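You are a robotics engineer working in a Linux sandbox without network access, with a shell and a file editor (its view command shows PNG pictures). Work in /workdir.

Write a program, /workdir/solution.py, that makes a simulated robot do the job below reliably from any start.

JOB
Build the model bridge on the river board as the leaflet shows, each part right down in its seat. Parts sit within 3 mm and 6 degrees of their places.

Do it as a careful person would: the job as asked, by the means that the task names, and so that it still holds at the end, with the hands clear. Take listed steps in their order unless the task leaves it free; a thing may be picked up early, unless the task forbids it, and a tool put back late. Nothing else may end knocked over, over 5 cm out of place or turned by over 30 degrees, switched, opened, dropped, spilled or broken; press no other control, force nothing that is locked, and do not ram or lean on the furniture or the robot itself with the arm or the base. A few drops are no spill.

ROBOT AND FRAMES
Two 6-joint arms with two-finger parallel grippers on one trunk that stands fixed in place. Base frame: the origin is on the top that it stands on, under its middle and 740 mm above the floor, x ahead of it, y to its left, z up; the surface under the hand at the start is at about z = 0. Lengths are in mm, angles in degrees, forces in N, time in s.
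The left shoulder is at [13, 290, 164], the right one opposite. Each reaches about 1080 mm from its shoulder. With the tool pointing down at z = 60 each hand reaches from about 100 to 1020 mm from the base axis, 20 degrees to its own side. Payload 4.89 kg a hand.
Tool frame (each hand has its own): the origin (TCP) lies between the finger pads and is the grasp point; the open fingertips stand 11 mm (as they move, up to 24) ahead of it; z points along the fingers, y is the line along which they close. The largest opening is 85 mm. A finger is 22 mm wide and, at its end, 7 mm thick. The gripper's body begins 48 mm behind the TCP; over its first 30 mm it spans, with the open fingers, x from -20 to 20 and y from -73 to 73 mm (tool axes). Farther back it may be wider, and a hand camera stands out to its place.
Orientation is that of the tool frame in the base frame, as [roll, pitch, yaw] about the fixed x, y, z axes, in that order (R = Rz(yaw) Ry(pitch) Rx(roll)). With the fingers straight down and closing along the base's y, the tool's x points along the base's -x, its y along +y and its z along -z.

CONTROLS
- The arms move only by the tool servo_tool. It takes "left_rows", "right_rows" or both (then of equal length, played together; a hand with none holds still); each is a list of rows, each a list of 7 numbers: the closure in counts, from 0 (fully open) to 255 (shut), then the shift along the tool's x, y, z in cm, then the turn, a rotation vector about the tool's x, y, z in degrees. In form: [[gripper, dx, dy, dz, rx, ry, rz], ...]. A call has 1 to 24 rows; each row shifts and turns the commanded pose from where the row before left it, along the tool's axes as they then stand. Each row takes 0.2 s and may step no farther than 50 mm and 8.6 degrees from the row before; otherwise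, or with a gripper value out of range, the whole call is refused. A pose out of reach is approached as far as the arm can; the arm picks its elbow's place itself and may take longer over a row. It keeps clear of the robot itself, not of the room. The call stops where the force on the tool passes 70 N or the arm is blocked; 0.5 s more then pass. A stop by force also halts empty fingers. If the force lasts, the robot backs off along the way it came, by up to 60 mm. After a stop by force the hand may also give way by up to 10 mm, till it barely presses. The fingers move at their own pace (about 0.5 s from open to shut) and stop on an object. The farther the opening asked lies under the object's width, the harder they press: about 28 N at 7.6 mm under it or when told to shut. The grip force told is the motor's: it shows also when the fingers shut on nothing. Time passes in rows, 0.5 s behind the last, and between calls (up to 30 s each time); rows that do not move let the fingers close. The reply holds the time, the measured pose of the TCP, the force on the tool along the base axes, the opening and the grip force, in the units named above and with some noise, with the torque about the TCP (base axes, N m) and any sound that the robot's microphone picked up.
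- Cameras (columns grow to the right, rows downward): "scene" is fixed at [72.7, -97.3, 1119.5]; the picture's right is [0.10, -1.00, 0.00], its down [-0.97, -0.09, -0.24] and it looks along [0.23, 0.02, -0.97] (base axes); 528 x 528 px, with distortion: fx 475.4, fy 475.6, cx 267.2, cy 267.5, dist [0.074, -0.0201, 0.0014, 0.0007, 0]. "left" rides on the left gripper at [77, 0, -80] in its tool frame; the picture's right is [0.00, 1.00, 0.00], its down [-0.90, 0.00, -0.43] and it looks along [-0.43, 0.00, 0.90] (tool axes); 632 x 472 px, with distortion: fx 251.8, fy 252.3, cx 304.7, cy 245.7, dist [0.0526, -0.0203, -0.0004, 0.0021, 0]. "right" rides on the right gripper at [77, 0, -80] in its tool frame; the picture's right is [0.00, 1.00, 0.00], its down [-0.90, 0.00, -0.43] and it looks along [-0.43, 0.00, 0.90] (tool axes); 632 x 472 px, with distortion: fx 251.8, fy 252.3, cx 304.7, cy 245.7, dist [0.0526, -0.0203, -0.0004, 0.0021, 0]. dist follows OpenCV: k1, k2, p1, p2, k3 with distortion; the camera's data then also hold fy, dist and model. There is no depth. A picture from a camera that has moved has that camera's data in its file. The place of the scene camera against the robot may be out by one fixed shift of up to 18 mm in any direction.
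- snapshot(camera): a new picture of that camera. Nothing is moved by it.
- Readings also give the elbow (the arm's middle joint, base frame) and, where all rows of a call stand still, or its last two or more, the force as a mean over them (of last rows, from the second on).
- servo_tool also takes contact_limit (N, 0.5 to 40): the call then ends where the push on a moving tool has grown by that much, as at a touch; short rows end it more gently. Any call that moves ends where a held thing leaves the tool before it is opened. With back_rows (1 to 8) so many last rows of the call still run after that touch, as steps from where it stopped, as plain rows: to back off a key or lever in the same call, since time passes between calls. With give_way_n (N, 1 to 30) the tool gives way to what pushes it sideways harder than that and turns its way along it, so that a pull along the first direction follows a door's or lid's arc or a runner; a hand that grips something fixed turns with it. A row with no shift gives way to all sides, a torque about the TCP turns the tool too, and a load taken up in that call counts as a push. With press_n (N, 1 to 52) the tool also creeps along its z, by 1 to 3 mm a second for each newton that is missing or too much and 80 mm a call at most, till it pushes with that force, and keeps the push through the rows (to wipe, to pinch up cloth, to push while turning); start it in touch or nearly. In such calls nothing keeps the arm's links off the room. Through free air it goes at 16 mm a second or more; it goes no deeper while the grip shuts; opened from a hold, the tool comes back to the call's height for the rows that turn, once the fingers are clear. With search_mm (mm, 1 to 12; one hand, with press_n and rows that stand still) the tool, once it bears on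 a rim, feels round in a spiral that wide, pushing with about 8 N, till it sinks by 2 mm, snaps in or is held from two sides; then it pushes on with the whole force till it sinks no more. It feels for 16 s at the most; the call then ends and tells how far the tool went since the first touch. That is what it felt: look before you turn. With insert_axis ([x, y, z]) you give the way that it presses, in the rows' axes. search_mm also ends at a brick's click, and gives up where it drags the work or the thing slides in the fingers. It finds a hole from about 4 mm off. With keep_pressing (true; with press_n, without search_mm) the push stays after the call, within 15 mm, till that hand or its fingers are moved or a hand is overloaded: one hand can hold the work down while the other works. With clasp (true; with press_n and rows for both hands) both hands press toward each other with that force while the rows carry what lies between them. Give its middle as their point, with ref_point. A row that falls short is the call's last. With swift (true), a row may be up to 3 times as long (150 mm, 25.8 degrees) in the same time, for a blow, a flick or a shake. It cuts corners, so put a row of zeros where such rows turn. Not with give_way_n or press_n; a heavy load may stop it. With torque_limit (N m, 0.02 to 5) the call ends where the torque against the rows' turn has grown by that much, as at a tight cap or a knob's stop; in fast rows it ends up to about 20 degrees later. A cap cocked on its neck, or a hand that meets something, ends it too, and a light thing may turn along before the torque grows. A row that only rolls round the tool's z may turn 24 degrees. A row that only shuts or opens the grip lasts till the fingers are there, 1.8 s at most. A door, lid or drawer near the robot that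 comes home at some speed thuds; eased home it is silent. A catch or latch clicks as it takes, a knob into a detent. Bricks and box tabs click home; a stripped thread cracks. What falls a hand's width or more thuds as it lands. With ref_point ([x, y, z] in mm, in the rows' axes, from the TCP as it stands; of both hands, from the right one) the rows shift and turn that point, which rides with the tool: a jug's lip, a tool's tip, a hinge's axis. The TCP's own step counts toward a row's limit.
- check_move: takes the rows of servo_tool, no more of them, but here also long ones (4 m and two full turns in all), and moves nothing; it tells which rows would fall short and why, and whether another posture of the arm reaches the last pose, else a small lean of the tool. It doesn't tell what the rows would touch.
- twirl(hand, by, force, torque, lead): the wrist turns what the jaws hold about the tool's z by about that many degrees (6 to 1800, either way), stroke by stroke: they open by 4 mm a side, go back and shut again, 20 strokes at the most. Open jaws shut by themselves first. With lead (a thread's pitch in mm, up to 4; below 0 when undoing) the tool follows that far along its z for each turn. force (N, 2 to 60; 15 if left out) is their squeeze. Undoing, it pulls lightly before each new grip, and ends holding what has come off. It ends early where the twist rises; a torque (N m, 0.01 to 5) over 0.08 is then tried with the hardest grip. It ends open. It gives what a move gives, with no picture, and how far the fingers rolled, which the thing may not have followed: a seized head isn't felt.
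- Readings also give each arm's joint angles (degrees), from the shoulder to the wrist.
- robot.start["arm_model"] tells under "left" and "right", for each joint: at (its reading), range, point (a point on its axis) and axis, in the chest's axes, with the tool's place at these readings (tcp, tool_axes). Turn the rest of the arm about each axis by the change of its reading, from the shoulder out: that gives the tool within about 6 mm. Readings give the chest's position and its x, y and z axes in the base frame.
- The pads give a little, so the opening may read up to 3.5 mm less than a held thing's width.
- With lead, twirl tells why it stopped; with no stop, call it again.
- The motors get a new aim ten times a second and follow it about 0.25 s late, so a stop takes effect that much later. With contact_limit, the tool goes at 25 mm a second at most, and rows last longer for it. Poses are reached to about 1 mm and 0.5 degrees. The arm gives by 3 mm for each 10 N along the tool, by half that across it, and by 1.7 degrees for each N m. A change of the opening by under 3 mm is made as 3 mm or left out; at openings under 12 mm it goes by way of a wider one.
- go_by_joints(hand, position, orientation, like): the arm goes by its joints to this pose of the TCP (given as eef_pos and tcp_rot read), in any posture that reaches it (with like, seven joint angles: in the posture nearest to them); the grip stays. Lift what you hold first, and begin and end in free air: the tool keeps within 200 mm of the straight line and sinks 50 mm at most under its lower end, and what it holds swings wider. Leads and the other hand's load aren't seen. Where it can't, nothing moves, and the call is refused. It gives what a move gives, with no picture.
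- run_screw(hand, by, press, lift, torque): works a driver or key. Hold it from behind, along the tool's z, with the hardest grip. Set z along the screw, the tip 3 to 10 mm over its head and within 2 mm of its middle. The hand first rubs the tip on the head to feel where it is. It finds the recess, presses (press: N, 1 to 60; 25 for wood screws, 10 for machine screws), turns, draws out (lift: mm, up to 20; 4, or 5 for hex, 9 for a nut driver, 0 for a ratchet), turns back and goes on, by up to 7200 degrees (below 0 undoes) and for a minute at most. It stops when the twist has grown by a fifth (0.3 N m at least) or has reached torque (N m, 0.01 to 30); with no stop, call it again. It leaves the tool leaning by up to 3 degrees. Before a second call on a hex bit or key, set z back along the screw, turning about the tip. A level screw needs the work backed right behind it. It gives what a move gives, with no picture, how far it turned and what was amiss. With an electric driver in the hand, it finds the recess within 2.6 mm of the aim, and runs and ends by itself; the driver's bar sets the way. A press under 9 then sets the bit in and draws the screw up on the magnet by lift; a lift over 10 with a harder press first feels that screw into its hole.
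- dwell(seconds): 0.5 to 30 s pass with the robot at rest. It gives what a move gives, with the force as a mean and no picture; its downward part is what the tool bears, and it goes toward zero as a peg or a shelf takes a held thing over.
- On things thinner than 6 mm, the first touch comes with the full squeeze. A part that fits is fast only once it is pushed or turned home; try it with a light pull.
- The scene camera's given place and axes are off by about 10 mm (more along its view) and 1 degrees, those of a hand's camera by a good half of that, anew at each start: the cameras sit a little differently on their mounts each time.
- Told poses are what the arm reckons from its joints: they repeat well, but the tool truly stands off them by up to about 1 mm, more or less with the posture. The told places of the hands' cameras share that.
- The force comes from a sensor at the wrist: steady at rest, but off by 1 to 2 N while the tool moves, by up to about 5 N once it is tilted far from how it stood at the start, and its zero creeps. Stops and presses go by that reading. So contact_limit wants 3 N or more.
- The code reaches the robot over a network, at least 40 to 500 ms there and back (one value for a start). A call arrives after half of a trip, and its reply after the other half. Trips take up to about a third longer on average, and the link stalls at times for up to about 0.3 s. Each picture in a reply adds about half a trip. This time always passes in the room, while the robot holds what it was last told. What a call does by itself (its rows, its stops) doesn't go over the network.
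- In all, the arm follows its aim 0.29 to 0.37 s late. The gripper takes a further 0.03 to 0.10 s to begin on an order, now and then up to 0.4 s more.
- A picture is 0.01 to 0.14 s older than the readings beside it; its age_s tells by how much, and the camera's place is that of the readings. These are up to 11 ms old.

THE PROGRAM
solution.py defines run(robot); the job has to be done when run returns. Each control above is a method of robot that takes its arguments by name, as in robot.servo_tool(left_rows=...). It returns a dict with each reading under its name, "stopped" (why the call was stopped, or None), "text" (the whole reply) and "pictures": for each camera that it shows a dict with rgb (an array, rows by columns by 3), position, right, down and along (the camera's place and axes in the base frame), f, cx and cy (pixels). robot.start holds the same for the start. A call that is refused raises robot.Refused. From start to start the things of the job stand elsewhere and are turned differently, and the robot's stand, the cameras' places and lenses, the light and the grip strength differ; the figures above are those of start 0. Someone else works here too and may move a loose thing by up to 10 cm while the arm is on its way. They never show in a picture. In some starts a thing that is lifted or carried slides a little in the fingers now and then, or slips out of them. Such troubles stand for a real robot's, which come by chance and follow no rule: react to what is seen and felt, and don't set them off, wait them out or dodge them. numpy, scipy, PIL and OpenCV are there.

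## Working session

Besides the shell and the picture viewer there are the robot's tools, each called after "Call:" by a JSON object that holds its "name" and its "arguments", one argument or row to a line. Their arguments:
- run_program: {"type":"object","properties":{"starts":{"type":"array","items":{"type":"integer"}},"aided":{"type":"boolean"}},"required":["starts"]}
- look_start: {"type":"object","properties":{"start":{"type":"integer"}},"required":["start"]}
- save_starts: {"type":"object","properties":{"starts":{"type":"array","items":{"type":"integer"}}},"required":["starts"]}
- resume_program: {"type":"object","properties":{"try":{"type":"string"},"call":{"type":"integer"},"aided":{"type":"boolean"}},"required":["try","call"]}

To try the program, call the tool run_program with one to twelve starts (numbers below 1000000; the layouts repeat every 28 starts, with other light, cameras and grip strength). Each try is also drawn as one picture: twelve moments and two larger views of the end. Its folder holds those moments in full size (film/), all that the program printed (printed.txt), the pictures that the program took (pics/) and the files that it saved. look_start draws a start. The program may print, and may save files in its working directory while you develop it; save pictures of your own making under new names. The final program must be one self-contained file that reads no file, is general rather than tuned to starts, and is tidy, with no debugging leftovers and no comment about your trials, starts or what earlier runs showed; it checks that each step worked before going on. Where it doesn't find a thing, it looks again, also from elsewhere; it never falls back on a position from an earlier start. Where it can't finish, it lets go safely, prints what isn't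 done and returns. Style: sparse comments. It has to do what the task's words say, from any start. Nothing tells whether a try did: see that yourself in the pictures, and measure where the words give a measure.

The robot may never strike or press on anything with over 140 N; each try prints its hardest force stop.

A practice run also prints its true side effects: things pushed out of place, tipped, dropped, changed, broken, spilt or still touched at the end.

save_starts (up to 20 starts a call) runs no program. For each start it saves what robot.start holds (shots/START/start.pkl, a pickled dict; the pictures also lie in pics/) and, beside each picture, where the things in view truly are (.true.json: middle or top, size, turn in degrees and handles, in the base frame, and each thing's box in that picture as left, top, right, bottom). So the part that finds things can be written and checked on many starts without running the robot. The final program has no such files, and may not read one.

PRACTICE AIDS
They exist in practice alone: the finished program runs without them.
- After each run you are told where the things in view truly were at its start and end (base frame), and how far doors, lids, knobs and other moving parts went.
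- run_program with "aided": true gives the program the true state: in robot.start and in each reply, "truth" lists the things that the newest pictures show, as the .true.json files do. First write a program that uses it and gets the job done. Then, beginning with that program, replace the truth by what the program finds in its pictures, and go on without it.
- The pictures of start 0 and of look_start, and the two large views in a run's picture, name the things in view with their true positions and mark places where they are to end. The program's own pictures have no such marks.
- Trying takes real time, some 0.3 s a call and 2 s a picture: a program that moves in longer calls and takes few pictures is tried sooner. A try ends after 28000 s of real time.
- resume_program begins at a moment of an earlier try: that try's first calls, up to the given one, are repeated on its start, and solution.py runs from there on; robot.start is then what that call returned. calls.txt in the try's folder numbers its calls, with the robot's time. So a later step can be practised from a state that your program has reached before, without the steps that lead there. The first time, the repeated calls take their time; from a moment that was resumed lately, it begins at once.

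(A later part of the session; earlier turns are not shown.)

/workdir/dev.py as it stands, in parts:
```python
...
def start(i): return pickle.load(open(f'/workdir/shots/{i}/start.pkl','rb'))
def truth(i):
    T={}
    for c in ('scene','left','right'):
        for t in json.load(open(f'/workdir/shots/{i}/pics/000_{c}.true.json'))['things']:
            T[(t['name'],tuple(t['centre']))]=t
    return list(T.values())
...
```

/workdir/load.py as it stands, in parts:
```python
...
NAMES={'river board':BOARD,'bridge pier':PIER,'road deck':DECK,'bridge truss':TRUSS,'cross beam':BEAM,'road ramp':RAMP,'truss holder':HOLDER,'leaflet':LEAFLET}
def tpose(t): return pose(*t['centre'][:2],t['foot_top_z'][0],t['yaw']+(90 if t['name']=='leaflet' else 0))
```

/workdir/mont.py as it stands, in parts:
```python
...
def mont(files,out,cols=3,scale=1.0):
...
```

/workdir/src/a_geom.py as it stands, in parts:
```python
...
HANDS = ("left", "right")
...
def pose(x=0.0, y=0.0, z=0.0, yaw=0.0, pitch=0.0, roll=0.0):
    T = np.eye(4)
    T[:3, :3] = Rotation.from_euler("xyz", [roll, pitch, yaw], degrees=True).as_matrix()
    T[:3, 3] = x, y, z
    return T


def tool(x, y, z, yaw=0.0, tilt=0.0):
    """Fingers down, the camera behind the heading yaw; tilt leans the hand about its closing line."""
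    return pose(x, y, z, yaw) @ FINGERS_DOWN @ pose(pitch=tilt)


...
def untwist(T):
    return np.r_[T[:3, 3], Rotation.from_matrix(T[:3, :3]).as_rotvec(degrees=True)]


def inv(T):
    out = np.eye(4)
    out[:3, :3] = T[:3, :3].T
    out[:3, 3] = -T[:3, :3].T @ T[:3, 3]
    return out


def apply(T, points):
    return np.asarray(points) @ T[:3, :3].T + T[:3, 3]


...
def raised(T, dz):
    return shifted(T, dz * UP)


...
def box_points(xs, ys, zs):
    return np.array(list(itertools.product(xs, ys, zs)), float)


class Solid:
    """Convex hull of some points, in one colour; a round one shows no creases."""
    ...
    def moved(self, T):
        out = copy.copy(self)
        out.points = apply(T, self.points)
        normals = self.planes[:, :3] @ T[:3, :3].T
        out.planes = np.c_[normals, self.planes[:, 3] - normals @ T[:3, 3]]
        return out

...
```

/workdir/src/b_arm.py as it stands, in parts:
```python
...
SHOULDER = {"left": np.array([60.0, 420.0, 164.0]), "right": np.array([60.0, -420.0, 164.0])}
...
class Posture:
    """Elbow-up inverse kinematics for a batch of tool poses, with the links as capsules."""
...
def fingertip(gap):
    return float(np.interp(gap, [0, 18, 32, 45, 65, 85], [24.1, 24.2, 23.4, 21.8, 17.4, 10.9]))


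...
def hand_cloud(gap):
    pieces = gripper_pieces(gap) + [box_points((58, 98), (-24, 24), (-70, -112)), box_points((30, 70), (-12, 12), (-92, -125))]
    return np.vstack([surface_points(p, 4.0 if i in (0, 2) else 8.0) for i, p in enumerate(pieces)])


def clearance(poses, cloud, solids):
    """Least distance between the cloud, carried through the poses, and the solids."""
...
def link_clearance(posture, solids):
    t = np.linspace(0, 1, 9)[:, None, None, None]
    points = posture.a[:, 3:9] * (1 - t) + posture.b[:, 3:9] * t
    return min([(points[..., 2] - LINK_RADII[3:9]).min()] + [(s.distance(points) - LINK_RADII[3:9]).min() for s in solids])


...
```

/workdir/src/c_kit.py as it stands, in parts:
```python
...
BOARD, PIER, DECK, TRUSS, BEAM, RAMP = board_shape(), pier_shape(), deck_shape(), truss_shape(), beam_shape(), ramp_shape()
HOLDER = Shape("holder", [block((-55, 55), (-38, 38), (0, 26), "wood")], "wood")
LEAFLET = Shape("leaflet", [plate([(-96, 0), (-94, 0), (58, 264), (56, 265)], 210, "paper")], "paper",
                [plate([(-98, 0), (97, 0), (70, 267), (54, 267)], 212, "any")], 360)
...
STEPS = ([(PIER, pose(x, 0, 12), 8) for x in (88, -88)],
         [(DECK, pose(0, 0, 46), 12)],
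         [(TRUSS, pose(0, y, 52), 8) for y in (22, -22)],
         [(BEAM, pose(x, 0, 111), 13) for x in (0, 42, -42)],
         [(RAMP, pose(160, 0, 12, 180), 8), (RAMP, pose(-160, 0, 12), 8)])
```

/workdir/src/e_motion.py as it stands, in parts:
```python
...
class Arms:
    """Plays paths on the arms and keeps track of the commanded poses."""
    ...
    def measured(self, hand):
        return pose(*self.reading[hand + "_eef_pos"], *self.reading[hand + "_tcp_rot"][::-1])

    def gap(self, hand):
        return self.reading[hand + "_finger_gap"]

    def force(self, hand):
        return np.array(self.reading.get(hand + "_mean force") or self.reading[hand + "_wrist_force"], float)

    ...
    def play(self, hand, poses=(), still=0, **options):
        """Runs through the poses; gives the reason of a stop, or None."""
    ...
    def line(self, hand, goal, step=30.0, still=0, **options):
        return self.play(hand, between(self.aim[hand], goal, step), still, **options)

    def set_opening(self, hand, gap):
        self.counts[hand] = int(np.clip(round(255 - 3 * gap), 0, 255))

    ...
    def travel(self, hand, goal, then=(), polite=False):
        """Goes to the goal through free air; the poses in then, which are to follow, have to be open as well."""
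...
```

```bash
cd /workdir && cat src/c_kit.py src/e_motion.py dev.py load.py mont.py t_surv.py
```

```text
# ---------------------------------------------------------------- the kit

def block(xs, ys, zs, colour):
    return Solid(box_points(xs, ys, zs), colour)


def plate(outline, half, colour):
    """An outline in the x-z plane, with a thickness along y."""
    return Solid([(x, y, z) for x, z in outline for y in (-half, half)], colour)


def patch(xs, ys, z, colour, layer=1):
    """Colour printed on a level face."""
    return block(xs, ys, (z - 0.3, z + 0.02 * layer), colour)


def disc(radius, z, sides=12):
    angles = np.arange(sides) * 2 * np.pi / sides
    return np.c_[radius * np.cos(angles), radius * np.sin(angles), np.full(sides, z)]


class Shape:
    """A kind of thing; its frame lies in the middle of its underside."""

    def __init__(self, name, solids, paint, bodies=None, period=180):
        self.name, self.solids, self.paint, self.period = name, solids, paint, period
        self.hull = Solid(np.vstack([s.points for s in solids]))
        self.bodies = bodies or [self.hull]
        self.cloud = np.vstack([surface_points(s.points, 5.0) for s in self.bodies])
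        self.size = np.ptp(self.hull.points, axis=0)
        self.middle = (self.hull.points.max(0) + self.hull.points.min(0)) / 2
        step, points, tangents = np.clip(self.size.max() / 45, 1.5, 6.0), [], []
        for a, b in (edge for s in solids if s.colour != "any" for edge in s.edges()):
            length = np.linalg.norm(b - a)
            if length > 2.2:
                n = max(2, int(length / step))
                inset = min(1.5 / length, 0.35)
                points.append(a + (b - a) * np.linspace(inset, 1 - inset, n)[:, None])
                tangents.append(np.tile((b - a) / length, (n, 1)))
        points, tangents = np.vstack(points), np.vstack(tangents)
        keep = np.unique(np.round(np.c_[points / 1.3 + 0.37, 2 * np.abs(tangents)]), axis=0, return_index=True)[1]
        self.points, self.tangents = points[keep], tangents[keep]


def board_shape():
    outline = [(sx * x, sy * y) for x, y in ((225, 47), (222.7, 52.7), (217, 55)) for sx in (1, -1) for sy in (1, -1)]
    solids = [Solid([(x, y, z) for x, y in outline for z in zs], colour)
              for zs, colour in (((0, 19.9), "wood"), ((19.7, 20), "green"))]
    solids.append(patch((-55, 55), (-55.01, 55.01), 20, "blue"))
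    for s in (1, -1):
        solids += [patch((s * 54, s * 71), (-55.02, 55.02), 20, "any", 2),
                   patch((s * 75.7, s * 100.3), (-28.3, 28.3), 20, "wood"),
                   patch((s * 104.7, s * 215.3), (-22.3, 22.3), 20, "wood")]
    return Shape("board", solids, "green")


def pier_shape():
    body = Solid(np.r_[box_points((-12, 12), (-28, 28), (1.2, 34)), box_points((-10.8, 10.8), (-26.8, 26.8), (0,))], "stone")
    peg = Solid(np.r_[disc(4, 33.9), disc(4, 42.5), disc(2.2, 46)], "wood", True)
    return Shape("pier", [body, peg], "stone", [body, peg])


def deck_shape():
    solids = [block((-103, 103), (-29, 29), (0, 13.9), "wood"), patch((-103.01, 103.01), (-29.01, 29.01), 14, "road", 0)]
    solids += [patch((-84.3, 84.3), (y - 3.3, y + 3.3), 14, "wood") for y in (-22, 22)]
    solids += [patch((x - 7, x + 7), (-1.2, 1.2), 14, "white") for x in range(-56, 57, 28)]
    return Shape("deck", solids, "road")


def truss_shape():
    pieces = [[(-82.8, 0), (82.8, 0), (84, 1.2), (84, 14), (82.1, 18), (-82.1, 18), (-84, 14), (-84, 1.2)],
              [(-64.2, 55), (64.2, 55), (58.9, 66), (-58.9, 66)]]
    for s in (1, -1):
        pieces += [[(s * x, z) for x, z in outline] for outline in (
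            [(84, 14), (58.9, 66), (49.5, 66), (74.5, 14)],
            [(5.3, 65), (5.3, 70.5), (6.8, 72), (35.2, 72), (36.7, 70.5), (36.7, 65)],
            [(47.3, 65), (47.3, 70.5), (48.8, 72), (56, 72), (59.38, 65)])]
    solids = [plate(outline, 3, "red") for outline in pieces]
    return Shape("truss", solids + [plate([(-73, 18), (73, 18), (55, 55), (-55, 55)], 2.9, "any")], "red", solids)


def beam_shape():
    pieces = [[(-31, 7), (31, 7), (31, 20), (-31, 20)],
              [(-17.2, 0), (17.2, 0), (18.7, 1.5), (18.7, 8), (-18.7, 8), (-18.7, 1.5)]]
    pieces += [[(s * x, z) for x, z in ((26.8, 0), (31, 0), (31, 8), (25.3, 8), (25.3, 1.5))] for s in (1, -1)]
    return Shape("beam", [plate(outline, 5, "yellow").moved(pose(yaw=90)) for outline in pieces], "yellow")


def ramp_shape():
    slope = pose(z=28, pitch=-np.degrees(np.arctan2(40, 110)))
    solids = [plate([(-55, 0), (55, 0), (55, 48), (-55, 8)], 22, "wood"), patch((-57.5, 57.5), (-21, 21), 0, "road").moved(slope)]
    solids += [patch((x - 7, x + 7), (-1.2, 1.2), 0, "white", 2).moved(slope) for x in (-42, -14, 14, 42)]
    return Shape("ramp", solids, "road", period=360)


BOARD, PIER, DECK, TRUSS, BEAM, RAMP = board_shape(), pier_shape(), deck_shape(), truss_shape(), beam_shape(), ramp_shape()
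HOLDER = Shape("holder", [block((-55, 55), (-38, 38), (0, 26), "wood")], "wood")
LEAFLET = Shape("leaflet", [plate([(-96, 0), (-94, 0), (58, 264), (56, 265)], 210, "paper")], "paper",
                [plate([(-98, 0), (97, 0), (70, 267), (54, 267)], 212, "any")], 360)

# The leaflet's steps: shape, seat in the board's frame, depth of the fit.
STEPS = ([(PIER, pose(x, 0, 12), 8) for x in (88, -88)],
         [(DECK, pose(0, 0, 46), 12)],
         [(TRUSS, pose(0, y, 52), 8) for y in (22, -22)],
         [(BEAM, pose(x, 0, 111), 13) for x in (0, 42, -42)],
         [(RAMP, pose(160, 0, 12, 180), 8), (RAMP, pose(-160, 0, 12), 8)])
# ---------------------------------------------------------------- moving

class Setback(Exception):
    """A step did not work out; the caller may look again and try otherwise."""


def rest_poses(hand):
    poses = []
    for angle, span, z in itertools.product((10, -15, 35, -40, 60, 90, 120), (400, 300), (380, 500)):
        a = -SIDE[hand] * angle
        poses.append(tool(*(SHOULDER[hand] + apply(pose(yaw=a), [span, 0, 0]))[:2], z, a))
    return [T for T, slack in zip(poses, Posture(hand, poses).slack()) if slack > 10]


class Arms:
    """Plays paths on the arms and keeps track of the commanded poses."""

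    def __init__(self, robot, obstacles):
        self.robot, self.reading, self.obstacles = robot, robot.start, obstacles
        self.aim = {h: self.measured(h) for h in HANDS}
        self.doubt = {h: np.full(6, 0.3) for h in HANDS}
        self.counts = {h: 0 for h in HANDS}
        self.load = {h: np.zeros((0, 3)) for h in HANDS}
        self.rests = {h: rest_poses(h) for h in HANDS}
        self.rest_postures = {h: Posture(h, self.rests[h]) for h in HANDS}

    def measured(self, hand):
        return pose(*self.reading[hand + "_eef_pos"], *self.reading[hand + "_tcp_rot"][::-1])

    def gap(self, hand):
        return self.reading[hand + "_finger_gap"]

    def force(self, hand):
        return np.array(self.reading.get(hand + "_mean force") or self.reading[hand + "_wrist_force"], float)

    def rows(self, hand, poses):
        steps = [untwist(inv(a) @ b) * [0.1, 0.1, 0.1, 1, 1, 1] for a, b in zip([self.aim[hand]] + poses, poses)]
        return [[self.counts[hand], *map(float, step)] for step in steps]

    def play(self, hand, poses=(), still=0, **options):
        """Runs through the poses; gives the reason of a stop, or None."""
        poses = list(poses)
        poses += [poses[-1] if poses else self.aim[hand]] * still
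        for i in range(0, len(poses), 24):
            chunk = poses[i:i + 24]
            self.reading = self.robot.servo_tool(**{hand + "_rows": self.rows(hand, chunk)}, **options)
            stop = self.reading["stopped"]
            error = untwist(inv(chunk[-1]) @ self.measured(hand))
            if stop or "press_n" in options or np.abs(error).max() > 6:
                self.aim[hand], self.doubt[hand] = self.measured(hand), np.ones(6)
                if stop or "press_n" not in options:
                    return stop or "fell short"
            else:
                self.aim[hand] = chunk[-1]
        if still and not options:
            self.settle_aim(hand)
        return None

    def settle_aim(self, hand):
        """Each resting pose scatters about the commanded one, so their running mean tells where that lies."""
        gain = self.doubt[hand] / (self.doubt[hand] + 1)
        self.aim[hand] = self.aim[hand] @ twist(gain * untwist(inv(self.aim[hand]) @ self.measured(hand)))
        self.doubt[hand] = gain + 0.05

    def line(self, hand, goal, step=30.0, still=0, **options):
        return self.play(hand, between(self.aim[hand], goal, step), still, **options)

    def set_opening(self, hand, gap):
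        self.counts[hand] = int(np.clip(round(255 - 3 * gap), 0, 255))

    def reachable(self, hand, poses):
        spaced = [poses[i] for i in np.unique(np.linspace(0, len(poses) - 1, 25).round().astype(int)[1:])]
        try:
            return "fall short" not in self.robot.check_move(**{hand + "_rows": self.rows(hand, spaced)})["text"]
        except self.robot.Refused:
            return False

    def routes(self, hand, start, goal):
        """Ways that rise, cross over and come down again, clear of the room and of the arm itself."""
        solids = self.obstacles()
        cloud = np.r_[hand_cloud(round(85 - self.counts[hand] / 3, -1) + 5)[::5], self.load[hand]]
        low = [apply(T, cloud)[:, 2].min() - T[2, 3] for T in (start, goal)]
        for level, detour, arc in itertools.product((120, 160, 220, 300), (None, 400, 520, 330), (False, True)):
            A, B = (raised(T, max(0.0, level - z - T[2, 3])) for T, z in zip((start, goal), low))
            stops = [A, B]
            if detour:
                half = sweep(hand, A, B, True)
                middle = half[(len(half) - 1) // 2].copy()
                middle[:2, 3] = SHOULDER[hand][:2] + detour * unit(middle[:2, 3] - SHOULDER[hand][:2])
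                stops.insert(1, middle)
            across = [T for a, b in zip(stops, stops[1:]) for T in sweep(hand, a, b, arc)]
            path = (between(start, A, 40) if A[2, 3] > start[2, 3] else []) + across
            path += between(B, goal, 35) if B[2, 3] > goal[2, 3] else []
            posture = Posture(hand, path)
            needed = min(0.0, Posture(hand, start).slack()[0] - 1)
            if posture.slack().min() < needed or np.abs(np.diff(posture.roll)).max(initial=0) > 90:
                continue
            if clearance([A] + across, cloud, solids) > 14 and link_clearance(posture, solids) > 15:
                yield path, posture

    def rests_clear_of(self, hand, posture):
        return [T for i, T in enumerate(self.rests[hand]) if posture.slack_to(self.rest_postures[hand], i) > 0]

    def make_way(self, hand, posture):
        """Takes this arm to a resting pose that is clear of the other arm's coming postures."""
        if posture.slack_to(Posture(hand, self.aim[hand])) > 0:
            return True
        for T in self.rests_clear_of(hand, posture)[:6]:
            if self.travel(hand, T, polite=True):
                return True
        return False

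    def travel(self, hand, goal, then=(), polite=False):
        """Goes to the goal through free air; the poses in then, which are to follow, have to be open as well."""
        other, then = OTHER[hand], list(then)
        for disturb in (False,) if polite else (False, True):
            for path, _ in itertools.islice(self.routes(hand, self.aim[hand], goal), 8):
                posture = Posture(hand, path + then)
                if posture.slack_to(Posture(other, self.aim[other])) <= 0:
                    if not (disturb and self.make_way(other, posture)):
                        continue
                if self.reachable(hand, path + then):
                    stop = self.play(hand, path, still=2)
                    if stop:
                        raise Setback(f"the {hand} hand was stopped on its way: {stop}")
                    return True
        return False
import pickle,json,cv2,numpy as np
from mont import mont
np.set_printoptions(precision=2,suppress=True,linewidth=160)
def start(i): return pickle.load(open(f'/workdir/shots/{i}/start.pkl','rb'))
def truth(i):
    T={}
    for c in ('scene','left','right'):
        for t in json.load(open(f'/workdir/shots/{i}/pics/000_{c}.true.json'))['things']:
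            T[(t['name'],tuple(t['centre']))]=t
    return list(T.values())
def proj(p,P):
    R=np.array([p['right'],p['down'],p['along']]);Q=(np.array(P,float).reshape(-1,3)-p['position'])@R.T
    K=np.array([[p['f'],0,p['cx']],[0,p['fy'],p['cy']],[0,0,1]])
    return cv2.projectPoints(Q,np.zeros(3),np.zeros(3),K,np.array(p['dist']))[0].reshape(-1,2)
import glob
for f in sorted(glob.glob('/workdir/src/*.py')): exec(compile(open(f).read(),f,'exec'))
from dev import *
NAMES={'river board':BOARD,'bridge pier':PIER,'road deck':DECK,'bridge truss':TRUSS,'cross beam':BEAM,'road ramp':RAMP,'truss holder':HOLDER,'leaflet':LEAFLET}
def tpose(t): return pose(*t['centre'][:2],t['foot_top_z'][0],t['yaw']+(90 if t['name']=='leaflet' else 0))
import sys,cv2,numpy as np
def mont(files,out,cols=3,scale=1.0):
    ims=[]
    for f in files:
        im=cv2.imread(f) if isinstance(f,str) else f.copy()
        if scale!=1: im=cv2.resize(im,None,fx=scale,fy=scale,interpolation=cv2.INTER_CUBIC if scale>1 else cv2.INTER_AREA)
        if isinstance(f,str): cv2.putText(im,f.split('/')[-1],(4,14),0,0.5,(0,255,255),1)
        ims.append(im)
    H=max(i.shape[0] for i in ims);W=max(i.shape[1] for i in ims)
    ims=[cv2.copyMakeBorder(i,0,H-i.shape[0],0,W-i.shape[1],0) for i in ims]
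    while len(ims)%cols: ims.append(np.zeros_like(ims[0]))
    cv2.imwrite(out,np.vstack([np.hstack(ims[r:r+cols]) for r in range(0,len(ims),cols)]))
if __name__=='__main__':
    mont(sys.argv[4:],sys.argv[1],int(sys.argv[2]),float(sys.argv[3]))
import pickle
def run(robot):
    tr=robot.start['truth']; b=[t for t in tr if t['name']=='river board'][0]['centre']
    leaf=[Solid(box_points((400,800),(b[1]-400,b[1]+400),(0,265)))]
    A=Arms(robot,lambda:leaf); log=[]
    for h in HANDS:
        if A.aim[h][2,3]<330: A.line(h,raised(A.aim[h],330-A.aim[h][2,3]))
    for h in HANDS:
        s=-SIDE[h]
        for T in (tool(430,s*380,330,0,10),tool(260,s*130,320,-s*10,15),tool(270,s*110,200,-s*90,0),tool(230,s*20,200,0,15),tool(170,s*80,200,s*60,0)):
            ok=A.travel(h,T); print(h,T[:3,3],ok,A.reading['t'])
            if ok: log.append((h,dict(A.reading),robot.snapshot(camera=h)))
    pickle.dump(log,open('log.pkl','wb'))
```

View /workdir/start0/pics/000_scene.png

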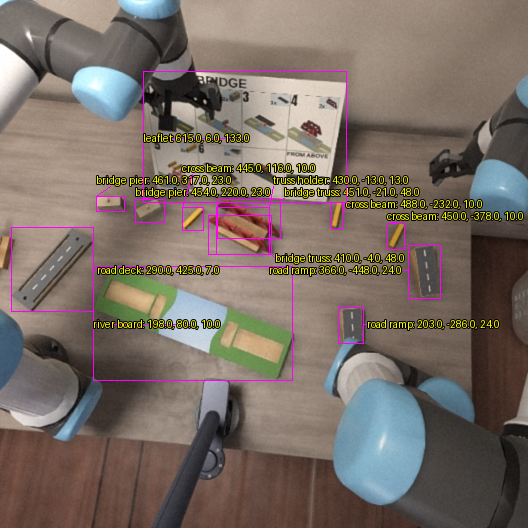

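```bash
cd /workdir && cat > t0.py <<'E'
exec(open('load.py').read())
L=pickle.load(open('runs/007_start0/log.pkl','rb'))
ims=[cv2.cvtColor(s['pictures'][h]['rgb'],cv2.COLOR_RGB2BGR) for h,r,s in L]
mont(ims[:6],'v/a.png',3,0.9)
print(L[0][2]['truth'][:2])
print({k:v for k,v in L[0][2]['pictures']['left'].items() if k!='rgb'})
L=pickle.load(open('runs/003_start0/log.pkl','rb'))
ims=[cv2.cvtColor(list(s['pictures'].values())[0]['rgb'],cv2.COLOR_RGB2BGR) for s in L]
mont(ims[:12],'v/b.png',3,0.9)
E
python t0.py
```

```text
[{'name': 'river board', 'centre': [198.0, 80.0, 10.0], 'size': [450.0, 110.0, 20.0], 'yaw': 75.0, 'tilt': 0, 'foot_top_z': [0.0, 20.0]}, {'name': 'bridge pier', 'centre': [454.0, 220.0, 23.0], 'size': [24.0, 56.0, 46.0], 'yaw': -143.0, 'tilt': 0, 'foot_top_z': [0.0, 46.0]}]
{'position': array([367.6, 380. , 422.2]), 'right': array([-0.,  1.,  0.]), 'down': array([0.96, 0.  , 0.27]), 'along': array([ 0.27,  0.  , -0.96]), 'f': 251.8, 'cx': 304.7, 'cy': 245.7, 'fy': 252.3, 'dist': array([ 0.05, -0.02, -0.  ,  0.  ,  0.  ]), 'model': 'radial', 'age_s': 0.121}
```

View /workdir/v/a.png

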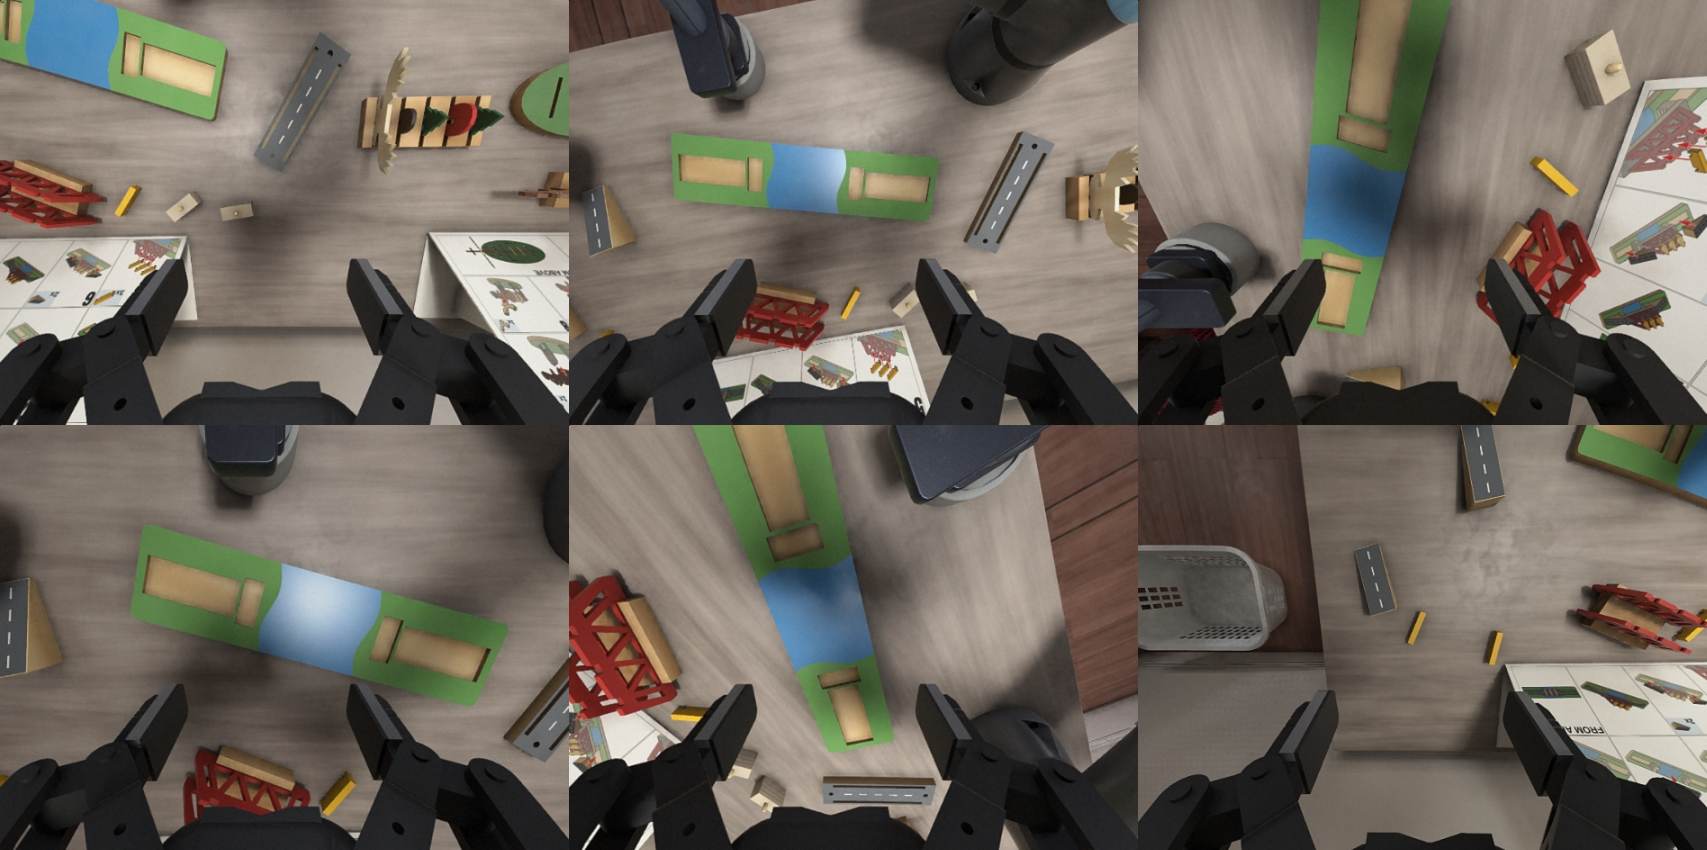

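View /workdir/v/b.png

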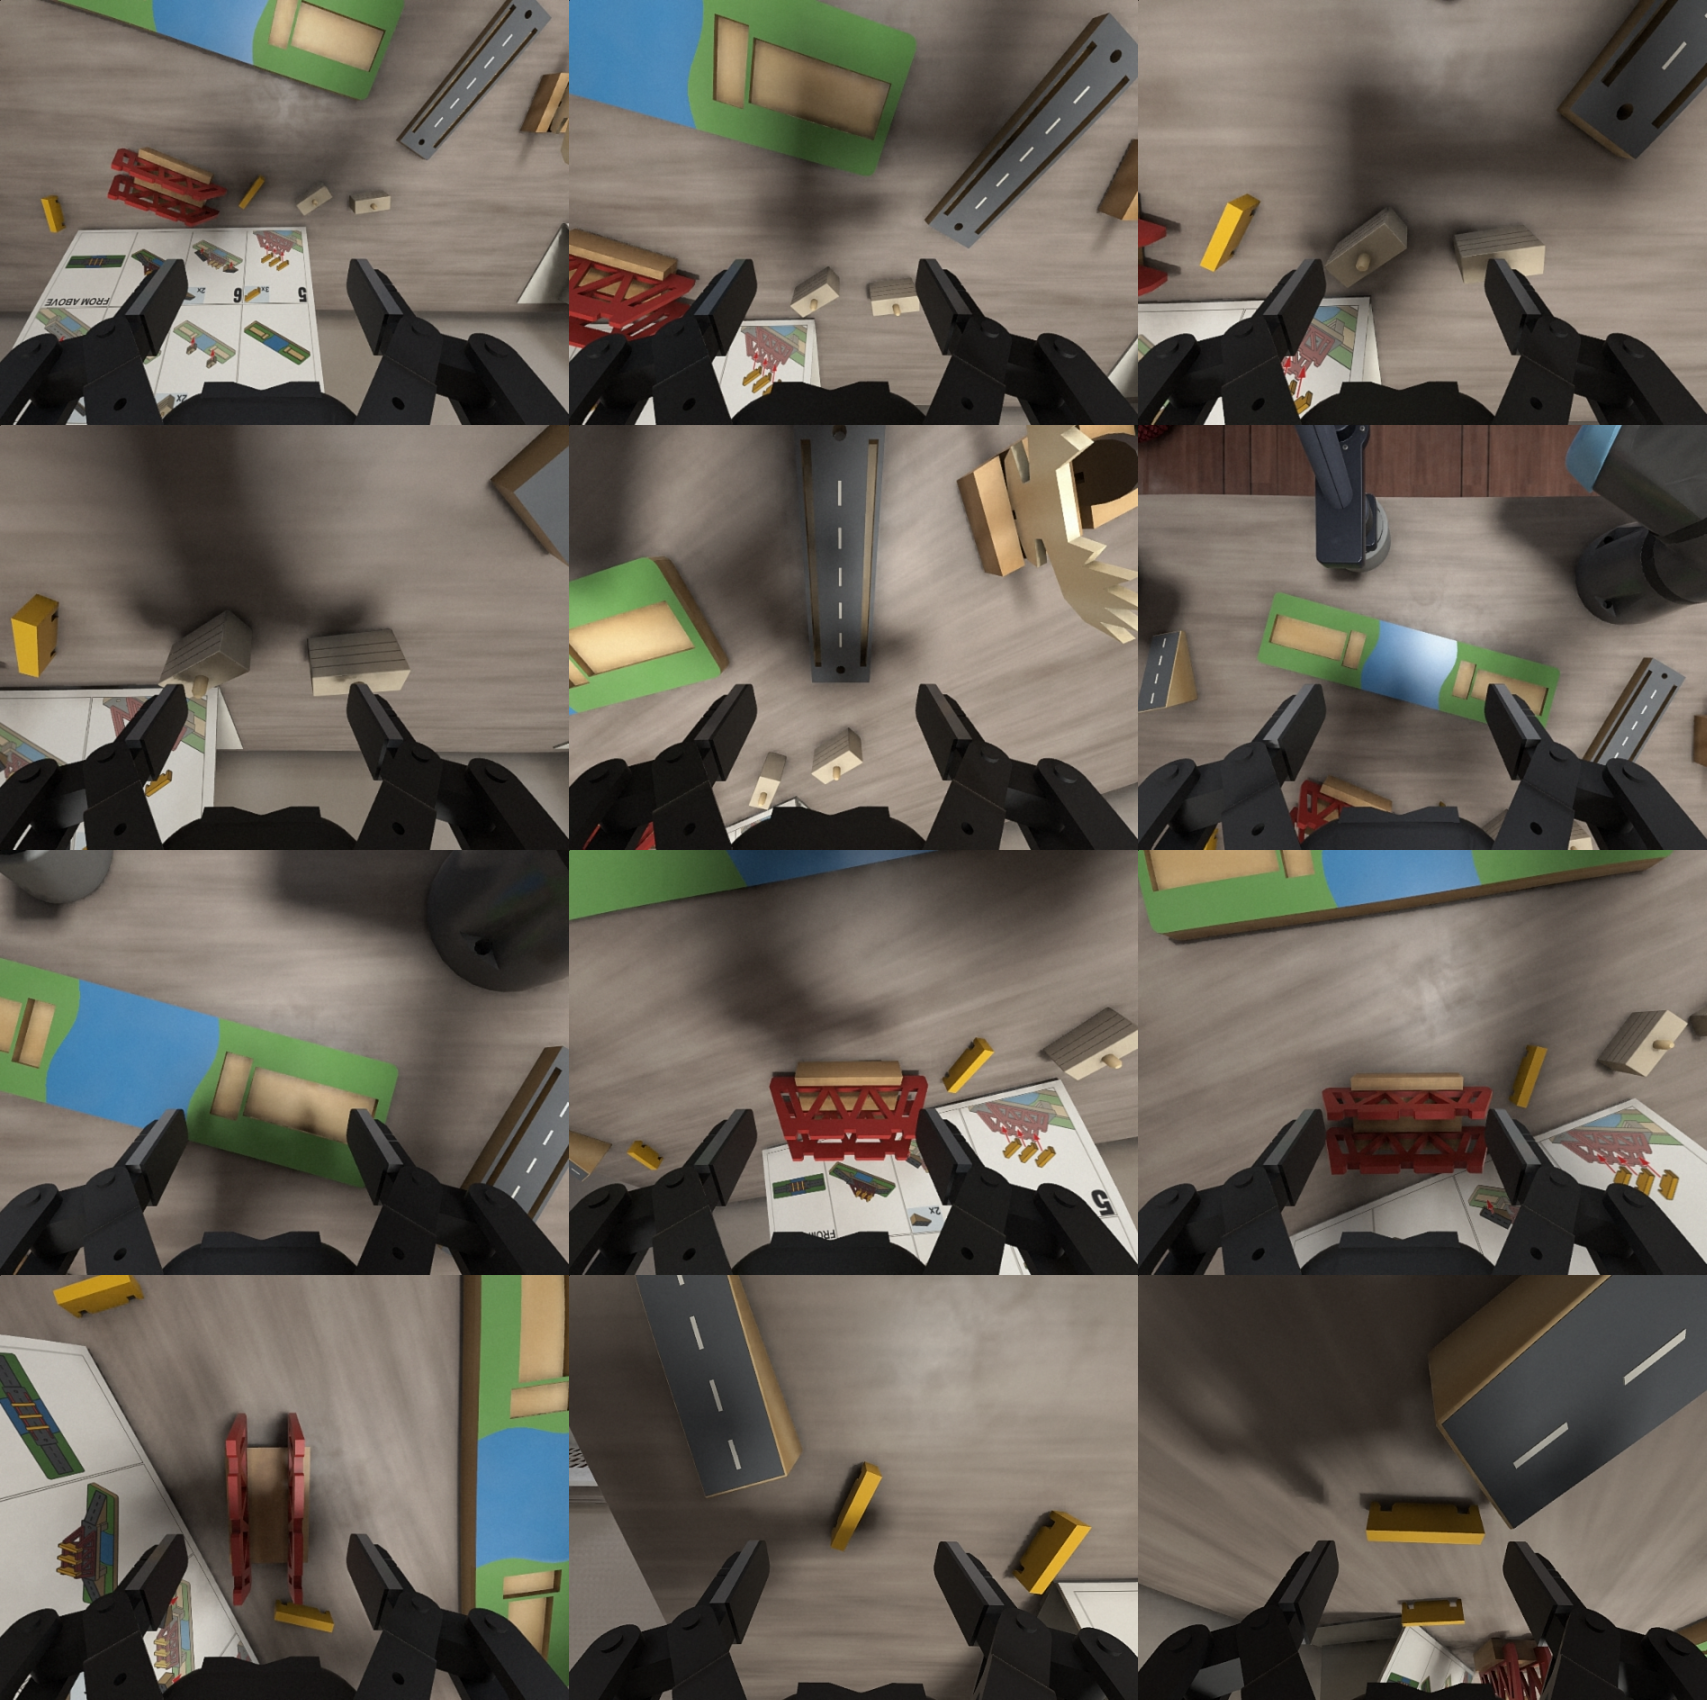

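```bash
cd /workdir && cat > src/f_plan.py <<'E'
# ---------------------------------------------------------------- choosing grips

# For each shape: heading of the hand, width, height of the fingertips, places along the pads, cost.
HOLDS = {PIER: [(90, 24, 12, (0,), 0), (0, 56, 12, (0,), 2)],
         DECK: [(0, 58, 2.5, (0, 20, -20, 40, -40), 0)],
         TRUSS: [(0, 6, 44, (0, 21, -21, 40, -40), 0)],
         BEAM: [(90, 10, 4, (0,), 0)],
         RAMP: [(0, 44, 11.5, (14, 26, 38), 0)]}


class Grip:
    """A way to hold a shape: the tool's pose in the shape's frame, and the width between the pads."""

    def __init__(self, T, width, cost):
        self.T, self.width, self.cost = T, width, cost


@functools.cache
def grips(shape):
    found = []
    for yaw, width, low, places, cost in HOLDS[shape]:
        for place, flip, tilt in itertools.product(places, (0, 180), (0, 10, -10, 20, -20, 30, -30, 40, -40)):
            z = low + 10 * np.cos(np.radians(tilt)) + 11 * abs(np.sin(np.radians(tilt)))
            T = pose(yaw=yaw) @ tool(place, 0, z, flip, tilt) @ pose(z=10 - fingertip(width))
            if clearance(T, hand_cloud(width + 6), shape.bodies) > 2:
                found.append(Grip(T, width, cost + (tilt / 14) ** 2 + (abs(place - places[0]) / 18) ** 1.5))
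    return found


def stances(hand, poses, rise=60.0):
    """For each pose, whether the arm can stand there and come down to it."""
    poses = np.array(poses)
    slack = [Posture(hand, poses + np.outer([0, 0, dz, 0], [0, 0, 0, 1])).slack() for dz in (-2.0, rise / 2, rise, 110.0)]
    return np.min(slack, 0)


def descent_room(hand, T, gap, solids):
    poses = [raised(T, dz) for dz in (0, 10, 25, 45, 70)]
    if link_clearance(Posture(hand, poses[:1]), solids) < 16:
        return -99.0
    return clearance(poses, hand_cloud(gap), solids)
E
cat > an3.py <<'E'
exec(open('load.py').read())
import time
for i in range(28):
    tr=truth(i)
    th=[(NAMES[t['name']],tpose(t)) for t in tr if t['name'] in NAMES and not (t['name']=='leaflet' and abs(t['centre'][1]-[u for u in tr if u['name']=='river board'][0]['centre'][1])>400)] if any(u['name']=='river board' for u in tr) else []
    oth=[Solid(apply(pose(*t['centre'],t['yaw']),box_points(*[(-s/2,s/2) for s in t['size']]))) for t in tr if t['name'] not in NAMES]
    if not th: print(i,'no board');continue
    B=[T for s,T in th if s is BOARD][0]
    built=[]; out=[]; t0=time.time()
    for step in STEPS:
        for shape,seat,depth in step:
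            cands=[k for k,(s,T) in enumerate(th) if s is shape]
            G=grips(shape)
            def sol(skip): return [b.moved(T) for k,(s,T) in enumerate(th) if k!=skip for b in s.bodies]+[b.moved(T) for s,T in built for b in s.bodies]+oth
            best=None; seatbest={}
            ok_seat={}
            for h in HANDS:
                for sym in range(0,360,shape.period):
                    P=[B@seat@pose(yaw=sym)@g.T for g in G]
                    sl=stances(h,P)
                    for j,g in enumerate(G):
                        if sl[j]>2 and (h,j) not in ok_seat and descent_room(h,P[j],g.width+8,sol(-1))>1.5:
                            ok_seat[h,j]=1; seatbest[h]=min(seatbest.get(h,99),g.cost)
            pickbest=99
            for k in cands:
                for h in HANDS:
                    P=[th[k][1]@g.T for g in G]; sl=stances(h,P)
                    for j,g in enumerate(G):
                        if sl[j]>2 and (g.cost<pickbest or ((h,j) in ok_seat and (best is None or g.cost<best[0]))):
                            r=descent_room(h,P[j],min(85,g.width+20),sol(k))
                            if r>1.5:
                                pickbest=min(pickbest,g.cost)
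                                if (h,j) in ok_seat and (best is None or g.cost<best[0]): best=(g.cost,k,h,r)
            if not cands: out.append(shape.name[0]+':?')
            elif best is None:
                out.append(f"{shape.name}:T(p{pickbest:.1f} s{min(seatbest.values(),default=99):.1f})"); th.pop(cands[0])
            else:
                out.append(f"{shape.name[0]}{best[2][0].upper()}{best[0]:.1f}"+(f"[{best[3]:.0f}]" if best[3]<8 and shape is not TRUSS else '')); th.pop(best[1])
            built.append((shape,B@seat))
    print(i,B[:2,3],' '.join(out),f'{time.time()-t0:.0f}s',flush=True)
E
time python an3.py
```

```text
0 [198.  80.] pL0.0 pL0.0 dR0.0 tL0.0 tL0.0 bL0.0 bL0.0 bR0.5 rL0.0 rR0.0 5s
1 [192. 110.] pL0.0 pR0.0 dL0.5 tL0.0 tL0.0 bL0.0 bL0.0 bL0.5 rL0.0 rL0.5 4s
2 [199.  34.] pL0.0 pL0.0 dL0.0 tL0.0 tL0.0 bL0.0 bL0.0 bL0.0 rL0.0 rL0.0 4s
3 [189.   3.] pR0.0 pR0.0 dL0.0 tL0.0 tL0.0 bL0.0 bL0.0 bL0.0 rL0.0 rR0.0 4s
4 [198. -32.] pL0.0 pL0.0 dR0.0 tL0.0 tL0.0 bL0.0 bL0.0[8] bL0.0 rR0.0 rL0.0 3s
5 [140.  68.] pL0.0[5] pL4.6 dR0.0 tL0.0 tL0.0 bL0.0 bL0.0 b:? rL0.0 rR0.0 3s
6 [240.  14.] pL0.0 pL0.0 dR0.0 tL0.0 tL0.0 bL0.0 bL0.0 bL0.0 rL0.0 rL0.0 4s
7 [259. -13.] pR0.0 pL0.0 dR0.0 tL0.0 tL0.0 bL0.0 bL0.0 bL2.0[7] rL0.0 rL0.0 4s
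8 [270.  62.] pL0.0 pR0.0 dL0.0 tL0.0 tL0.0 bL0.0 bL0.0 bL0.0 rL0.0 rL0.0 4s
9 [297.  23.] pL0.0 pL0.0 dL0.0 tL0.0 tL0.0 bL0.0 bL0.0 bL0.0 rL0.0 ramp:T(p0.5 s0.0) 4s
10 [183. -11.] pL0.0 pL0.0 dL0.0 tL0.0 tL0.0 bL0.0 bL0.0 bL0.0 rL0.0 rL0.0 4s
11 [200. -15.] pL0.0 pR0.0 dR0.0 tL0.0 tL0.0 bL0.0[4] bL0.0 bL0.0 rL0.0 rL0.5 4s
12 [275. -30.] pR0.0 pL0.0 dL0.0 tL0.0 tL0.0 bL0.0 bL0.0 bL0.0 rL0.0 rL0.0 3s
13 [ 238. -382.] pR0.5 pL0.0 dL0.0 tL0.0 tL0.0 bL0.0 bR2.0 bR0.5 rR0.5 rR0.0 3s
14 [285.   2.] pR0.0 pL0.0 dL0.0 tL0.0 tL0.0 bL0.0 bL0.0 bL0.0 rR0.0[3] rL0.0 4s
15 [204.  42.] pR0.0 pL0.0 dL0.0 tL0.0 tL0.0 bL0.0 bL0.0 bL0.5 rL0.0 rL0.0 3s
16 [243. 106.] pL0.0 pR0.0 dL0.0 tL0.0 tL0.0 bL0.0[6] bL0.0 bL0.0 rL0.0 rL0.0 3s
17 [228.  31.] pL0.0 pL0.0 dL0.0 tL0.0 tL0.0 bL0.0 bL0.0 bL0.0 rL0.0 rL0.0 3s
18 [294.  33.] pL0.0 pL0.0 dR0.0 tL0.0 tL0.0 bL0.0 bL0.0 bL0.0 rL0.0 ramp:T(p99.0 s0.0) 3s
19 [268.  54.] pL0.0 pR0.0 dR0.0 tL0.0 tL0.0 bL0.0 bL0.0 bL0.0 rL0.0 rL0.0 4s
20 [225.  70.] pL0.0 p:? dL0.0 tL0.0 tL0.0 bL0.0 bL0.0 bL0.0 rL0.0 r:? 4s
21 [139.  -3.] pR0.0 pL0.0 dL5.4 tL3.8 tL0.0 bL0.0 bR0.0 b:? rL0.0 rL0.0 3s
22 [216.  43.] pR0.0 pL0.0 dL0.0 tL0.0 tL0.0 bL0.0 bL0.0 bL0.0[6] rL0.0 rL0.0 4s
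23 [198. 103.] pR0.0 pL0.0 dL0.0 tL0.0 tL0.0 bL0.0 bL0.0 bL0.0 rL0.0 rL0.5 3s
24 [275.  20.] pL0.0 pL0.0 dR0.0 tL0.0 tL0.0 bL0.0 bL0.0 bL0.0 rL0.0 rL0.0 3s
25 [274.  13.] pR0.0 p:? dL0.5 tL0.0 tL0.0 bL0.0 bL0.0[7] bL0.0 rL0.0 rL0.0 4s
26 [ 245. -381.] pR0.5 pL0.0 dL0.0 tL0.5 tL1.8 bL0.0 bR0.5 bR0.0 rR0.5 rR0.0 3s
27 [295.  31.] pL0.0 pL0.0 dR0.0 tL0.0 tL0.0 bL0.0 bL0.0 b:? rL0.0 rR0.0 4s
real	1m43.289s
user	2m15.590s
sys	0m0.179s
```

```bash
cd /workdir && cat > t_proto.py <<'E'
import pickle
NAMES={'river board':BOARD,'bridge pier':PIER,'road deck':DECK,'bridge truss':TRUSS,'cross beam':BEAM,'road ramp':RAMP,'truss holder':HOLDER,'leaflet':LEAFLET}
def tpose(t): return pose(*t['centre'][:2],t['foot_top_z'][0],t['yaw']+(90 if t['name']=='leaflet' else 0))
def run(robot):
    np.set_printoptions(precision=1,suppress=True)
    tr=robot.start['truth']; b=[t for t in tr if t['name']=='river board'][0]
    th=[[NAMES[t['name']],tpose(t),'loose'] for t in tr if t['name'] in NAMES and not (t['name']=='leaflet' and abs(t['centre'][1]-b['centre'][1])>400)]
    oth=[Solid(apply(pose(*t['centre'],t['yaw']),box_points(*[(-s/2,s/2) for s in t['size']]))) for t in tr if t['name'] not in NAMES]
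    B=tpose(b)
    def sol(skip=None): return [s.moved(t[1]) for t in th if t is not skip and t[2]!='held' for s in t[0].bodies]+oth
    A=Arms(robot,sol); log=[]
    def snap(h,tag,**kw):
        s=robot.snapshot(camera=h); log.append((h,{k:v for k,v in A.reading.items() if k!='truth'},s,tag,kw)); pickle.dump(log,open('log.pkl','wb')); return s
    for h in HANDS:
        if A.aim[h][2,3]<330: A.line(h,raised(A.aim[h],330-A.aim[h][2,3]))
    for step in STEPS:
        for shape,seat,depth in step:
            G=grips(shape); opts=[]
            for h in HANDS:
                for sym in range(0,360,shape.period):
                    S=B@seat@pose(yaw=sym); sl=stances(h,[S@g.T for g in G])
                    for t in th:
                        if t[0] is shape and t[2]=='loose':
                            sp=stances(h,[t[1]@g.T for g in G])
                            opts+=[(g.cost+np.linalg.norm(t[1][:2,3]-SHOULDER[h][:2])/1000,h,S,t,g) for j,g in enumerate(G) if sl[j]>2 and sp[j]>2]
            opts.sort(key=lambda o:o[0])
            for c,h,S,t,g in opts:
                if descent_room(h,S@g.T,g.width+8,sol())>1.5 and descent_room(h,t[1]@g.T,min(85,g.width+20),sol(t))>1.5: break
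            else: print('no plan',shape.name); continue
            P=t[1]@g.T; A.set_opening(h,min(85,g.width+20))
            if not A.travel(h,raised(P,60)): print('no way'); continue
            s=snap(h,'hover',shape=shape.name,T=t[1])
            near=[tpose(u) for u in s['truth'] if NAMES.get(u['name']) is shape]
            N=min(near,key=lambda T:np.linalg.norm(T[:3,3]-t[1][:3,3]))
            if np.abs(N-t[1]).max()>2:
                print('moved',t[1][:3,3],N[:3,3]); t[1]=N; P=N@g.T; A.line(h,raised(P,60))
            A.line(h,raised(P,25))
            stop=A.line(h,P,still=2,contact_limit=8)
            A.counts[h]=255; A.play(h,still=2)
            print(shape.name,h,f'{c:.1f}','stop',stop,'gap',A.gap(h),'F',A.force(h),'t',A.reading['t'])
            t[2]='held'; A.load[h]=apply(inv(g.T),shape.cloud[::4])
            stop=A.line(h,raised(P,40),step=15,still=2)
            snap(h,'lifted',shape=shape.name,G=g.T,T=t[1])
            Q=S@g.T
            try: ok=A.travel(h,raised(Q,depth+12))
            except Setback as e: print(e,A.reading['text'][:300]); return
            snap(h,'above',shape=shape.name,G=g.T,T=S)
            print('  above',ok,stop,'gap',A.gap(h),'F',A.force(h))
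            stop=A.line(h,raised(Q,-3),step=4,contact_limit=5)
            print('  down',stop and stop[:40],untwist(inv(Q)@A.measured(h)),A.force(h))
            A.play(h,still=5,press_n=12)
            print('  press',untwist(inv(Q)@A.measured(h)),A.force(h),A.reading['stopped'])
            if A.measured(h)[2,3]-Q[2,3]>1.5:
                A.play(h,still=2,press_n=12,search_mm=4,insert_axis=list(map(float,-Q[2,:3])))
                print('  search',untwist(inv(Q)@A.measured(h)),A.force(h),A.reading['text'][:260].replace('\n',' '))
            snap(h,'pressed',shape=shape.name,G=g.T,T=S)
            A.set_opening(h,g.width+8); A.play(h,still=2); A.load[h]=np.zeros((0,3)); t[1]=S; t[2]='seated'
            A.line(h,raised(A.aim[h],60),step=20,still=2)
            s=snap(h,'after',shape=shape.name,T=S)
            N=min([u for u in s['truth'] if NAMES.get(u['name']) is shape],key=lambda u:np.linalg.norm(tpose(u)[:3,3]-S[:3,3]))
            print('  truth',untwist(inv(S)@tpose(N)),N['tilt'],'t',A.reading['t'])
    for h in HANDS: A.line(h,raised(A.aim[h],100))
E
cat src/a_geom.py src/b_arm.py src/c_kit.py src/e_motion.py src/f_plan.py t_proto.py > solution.py
```

```text
(no output)
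```

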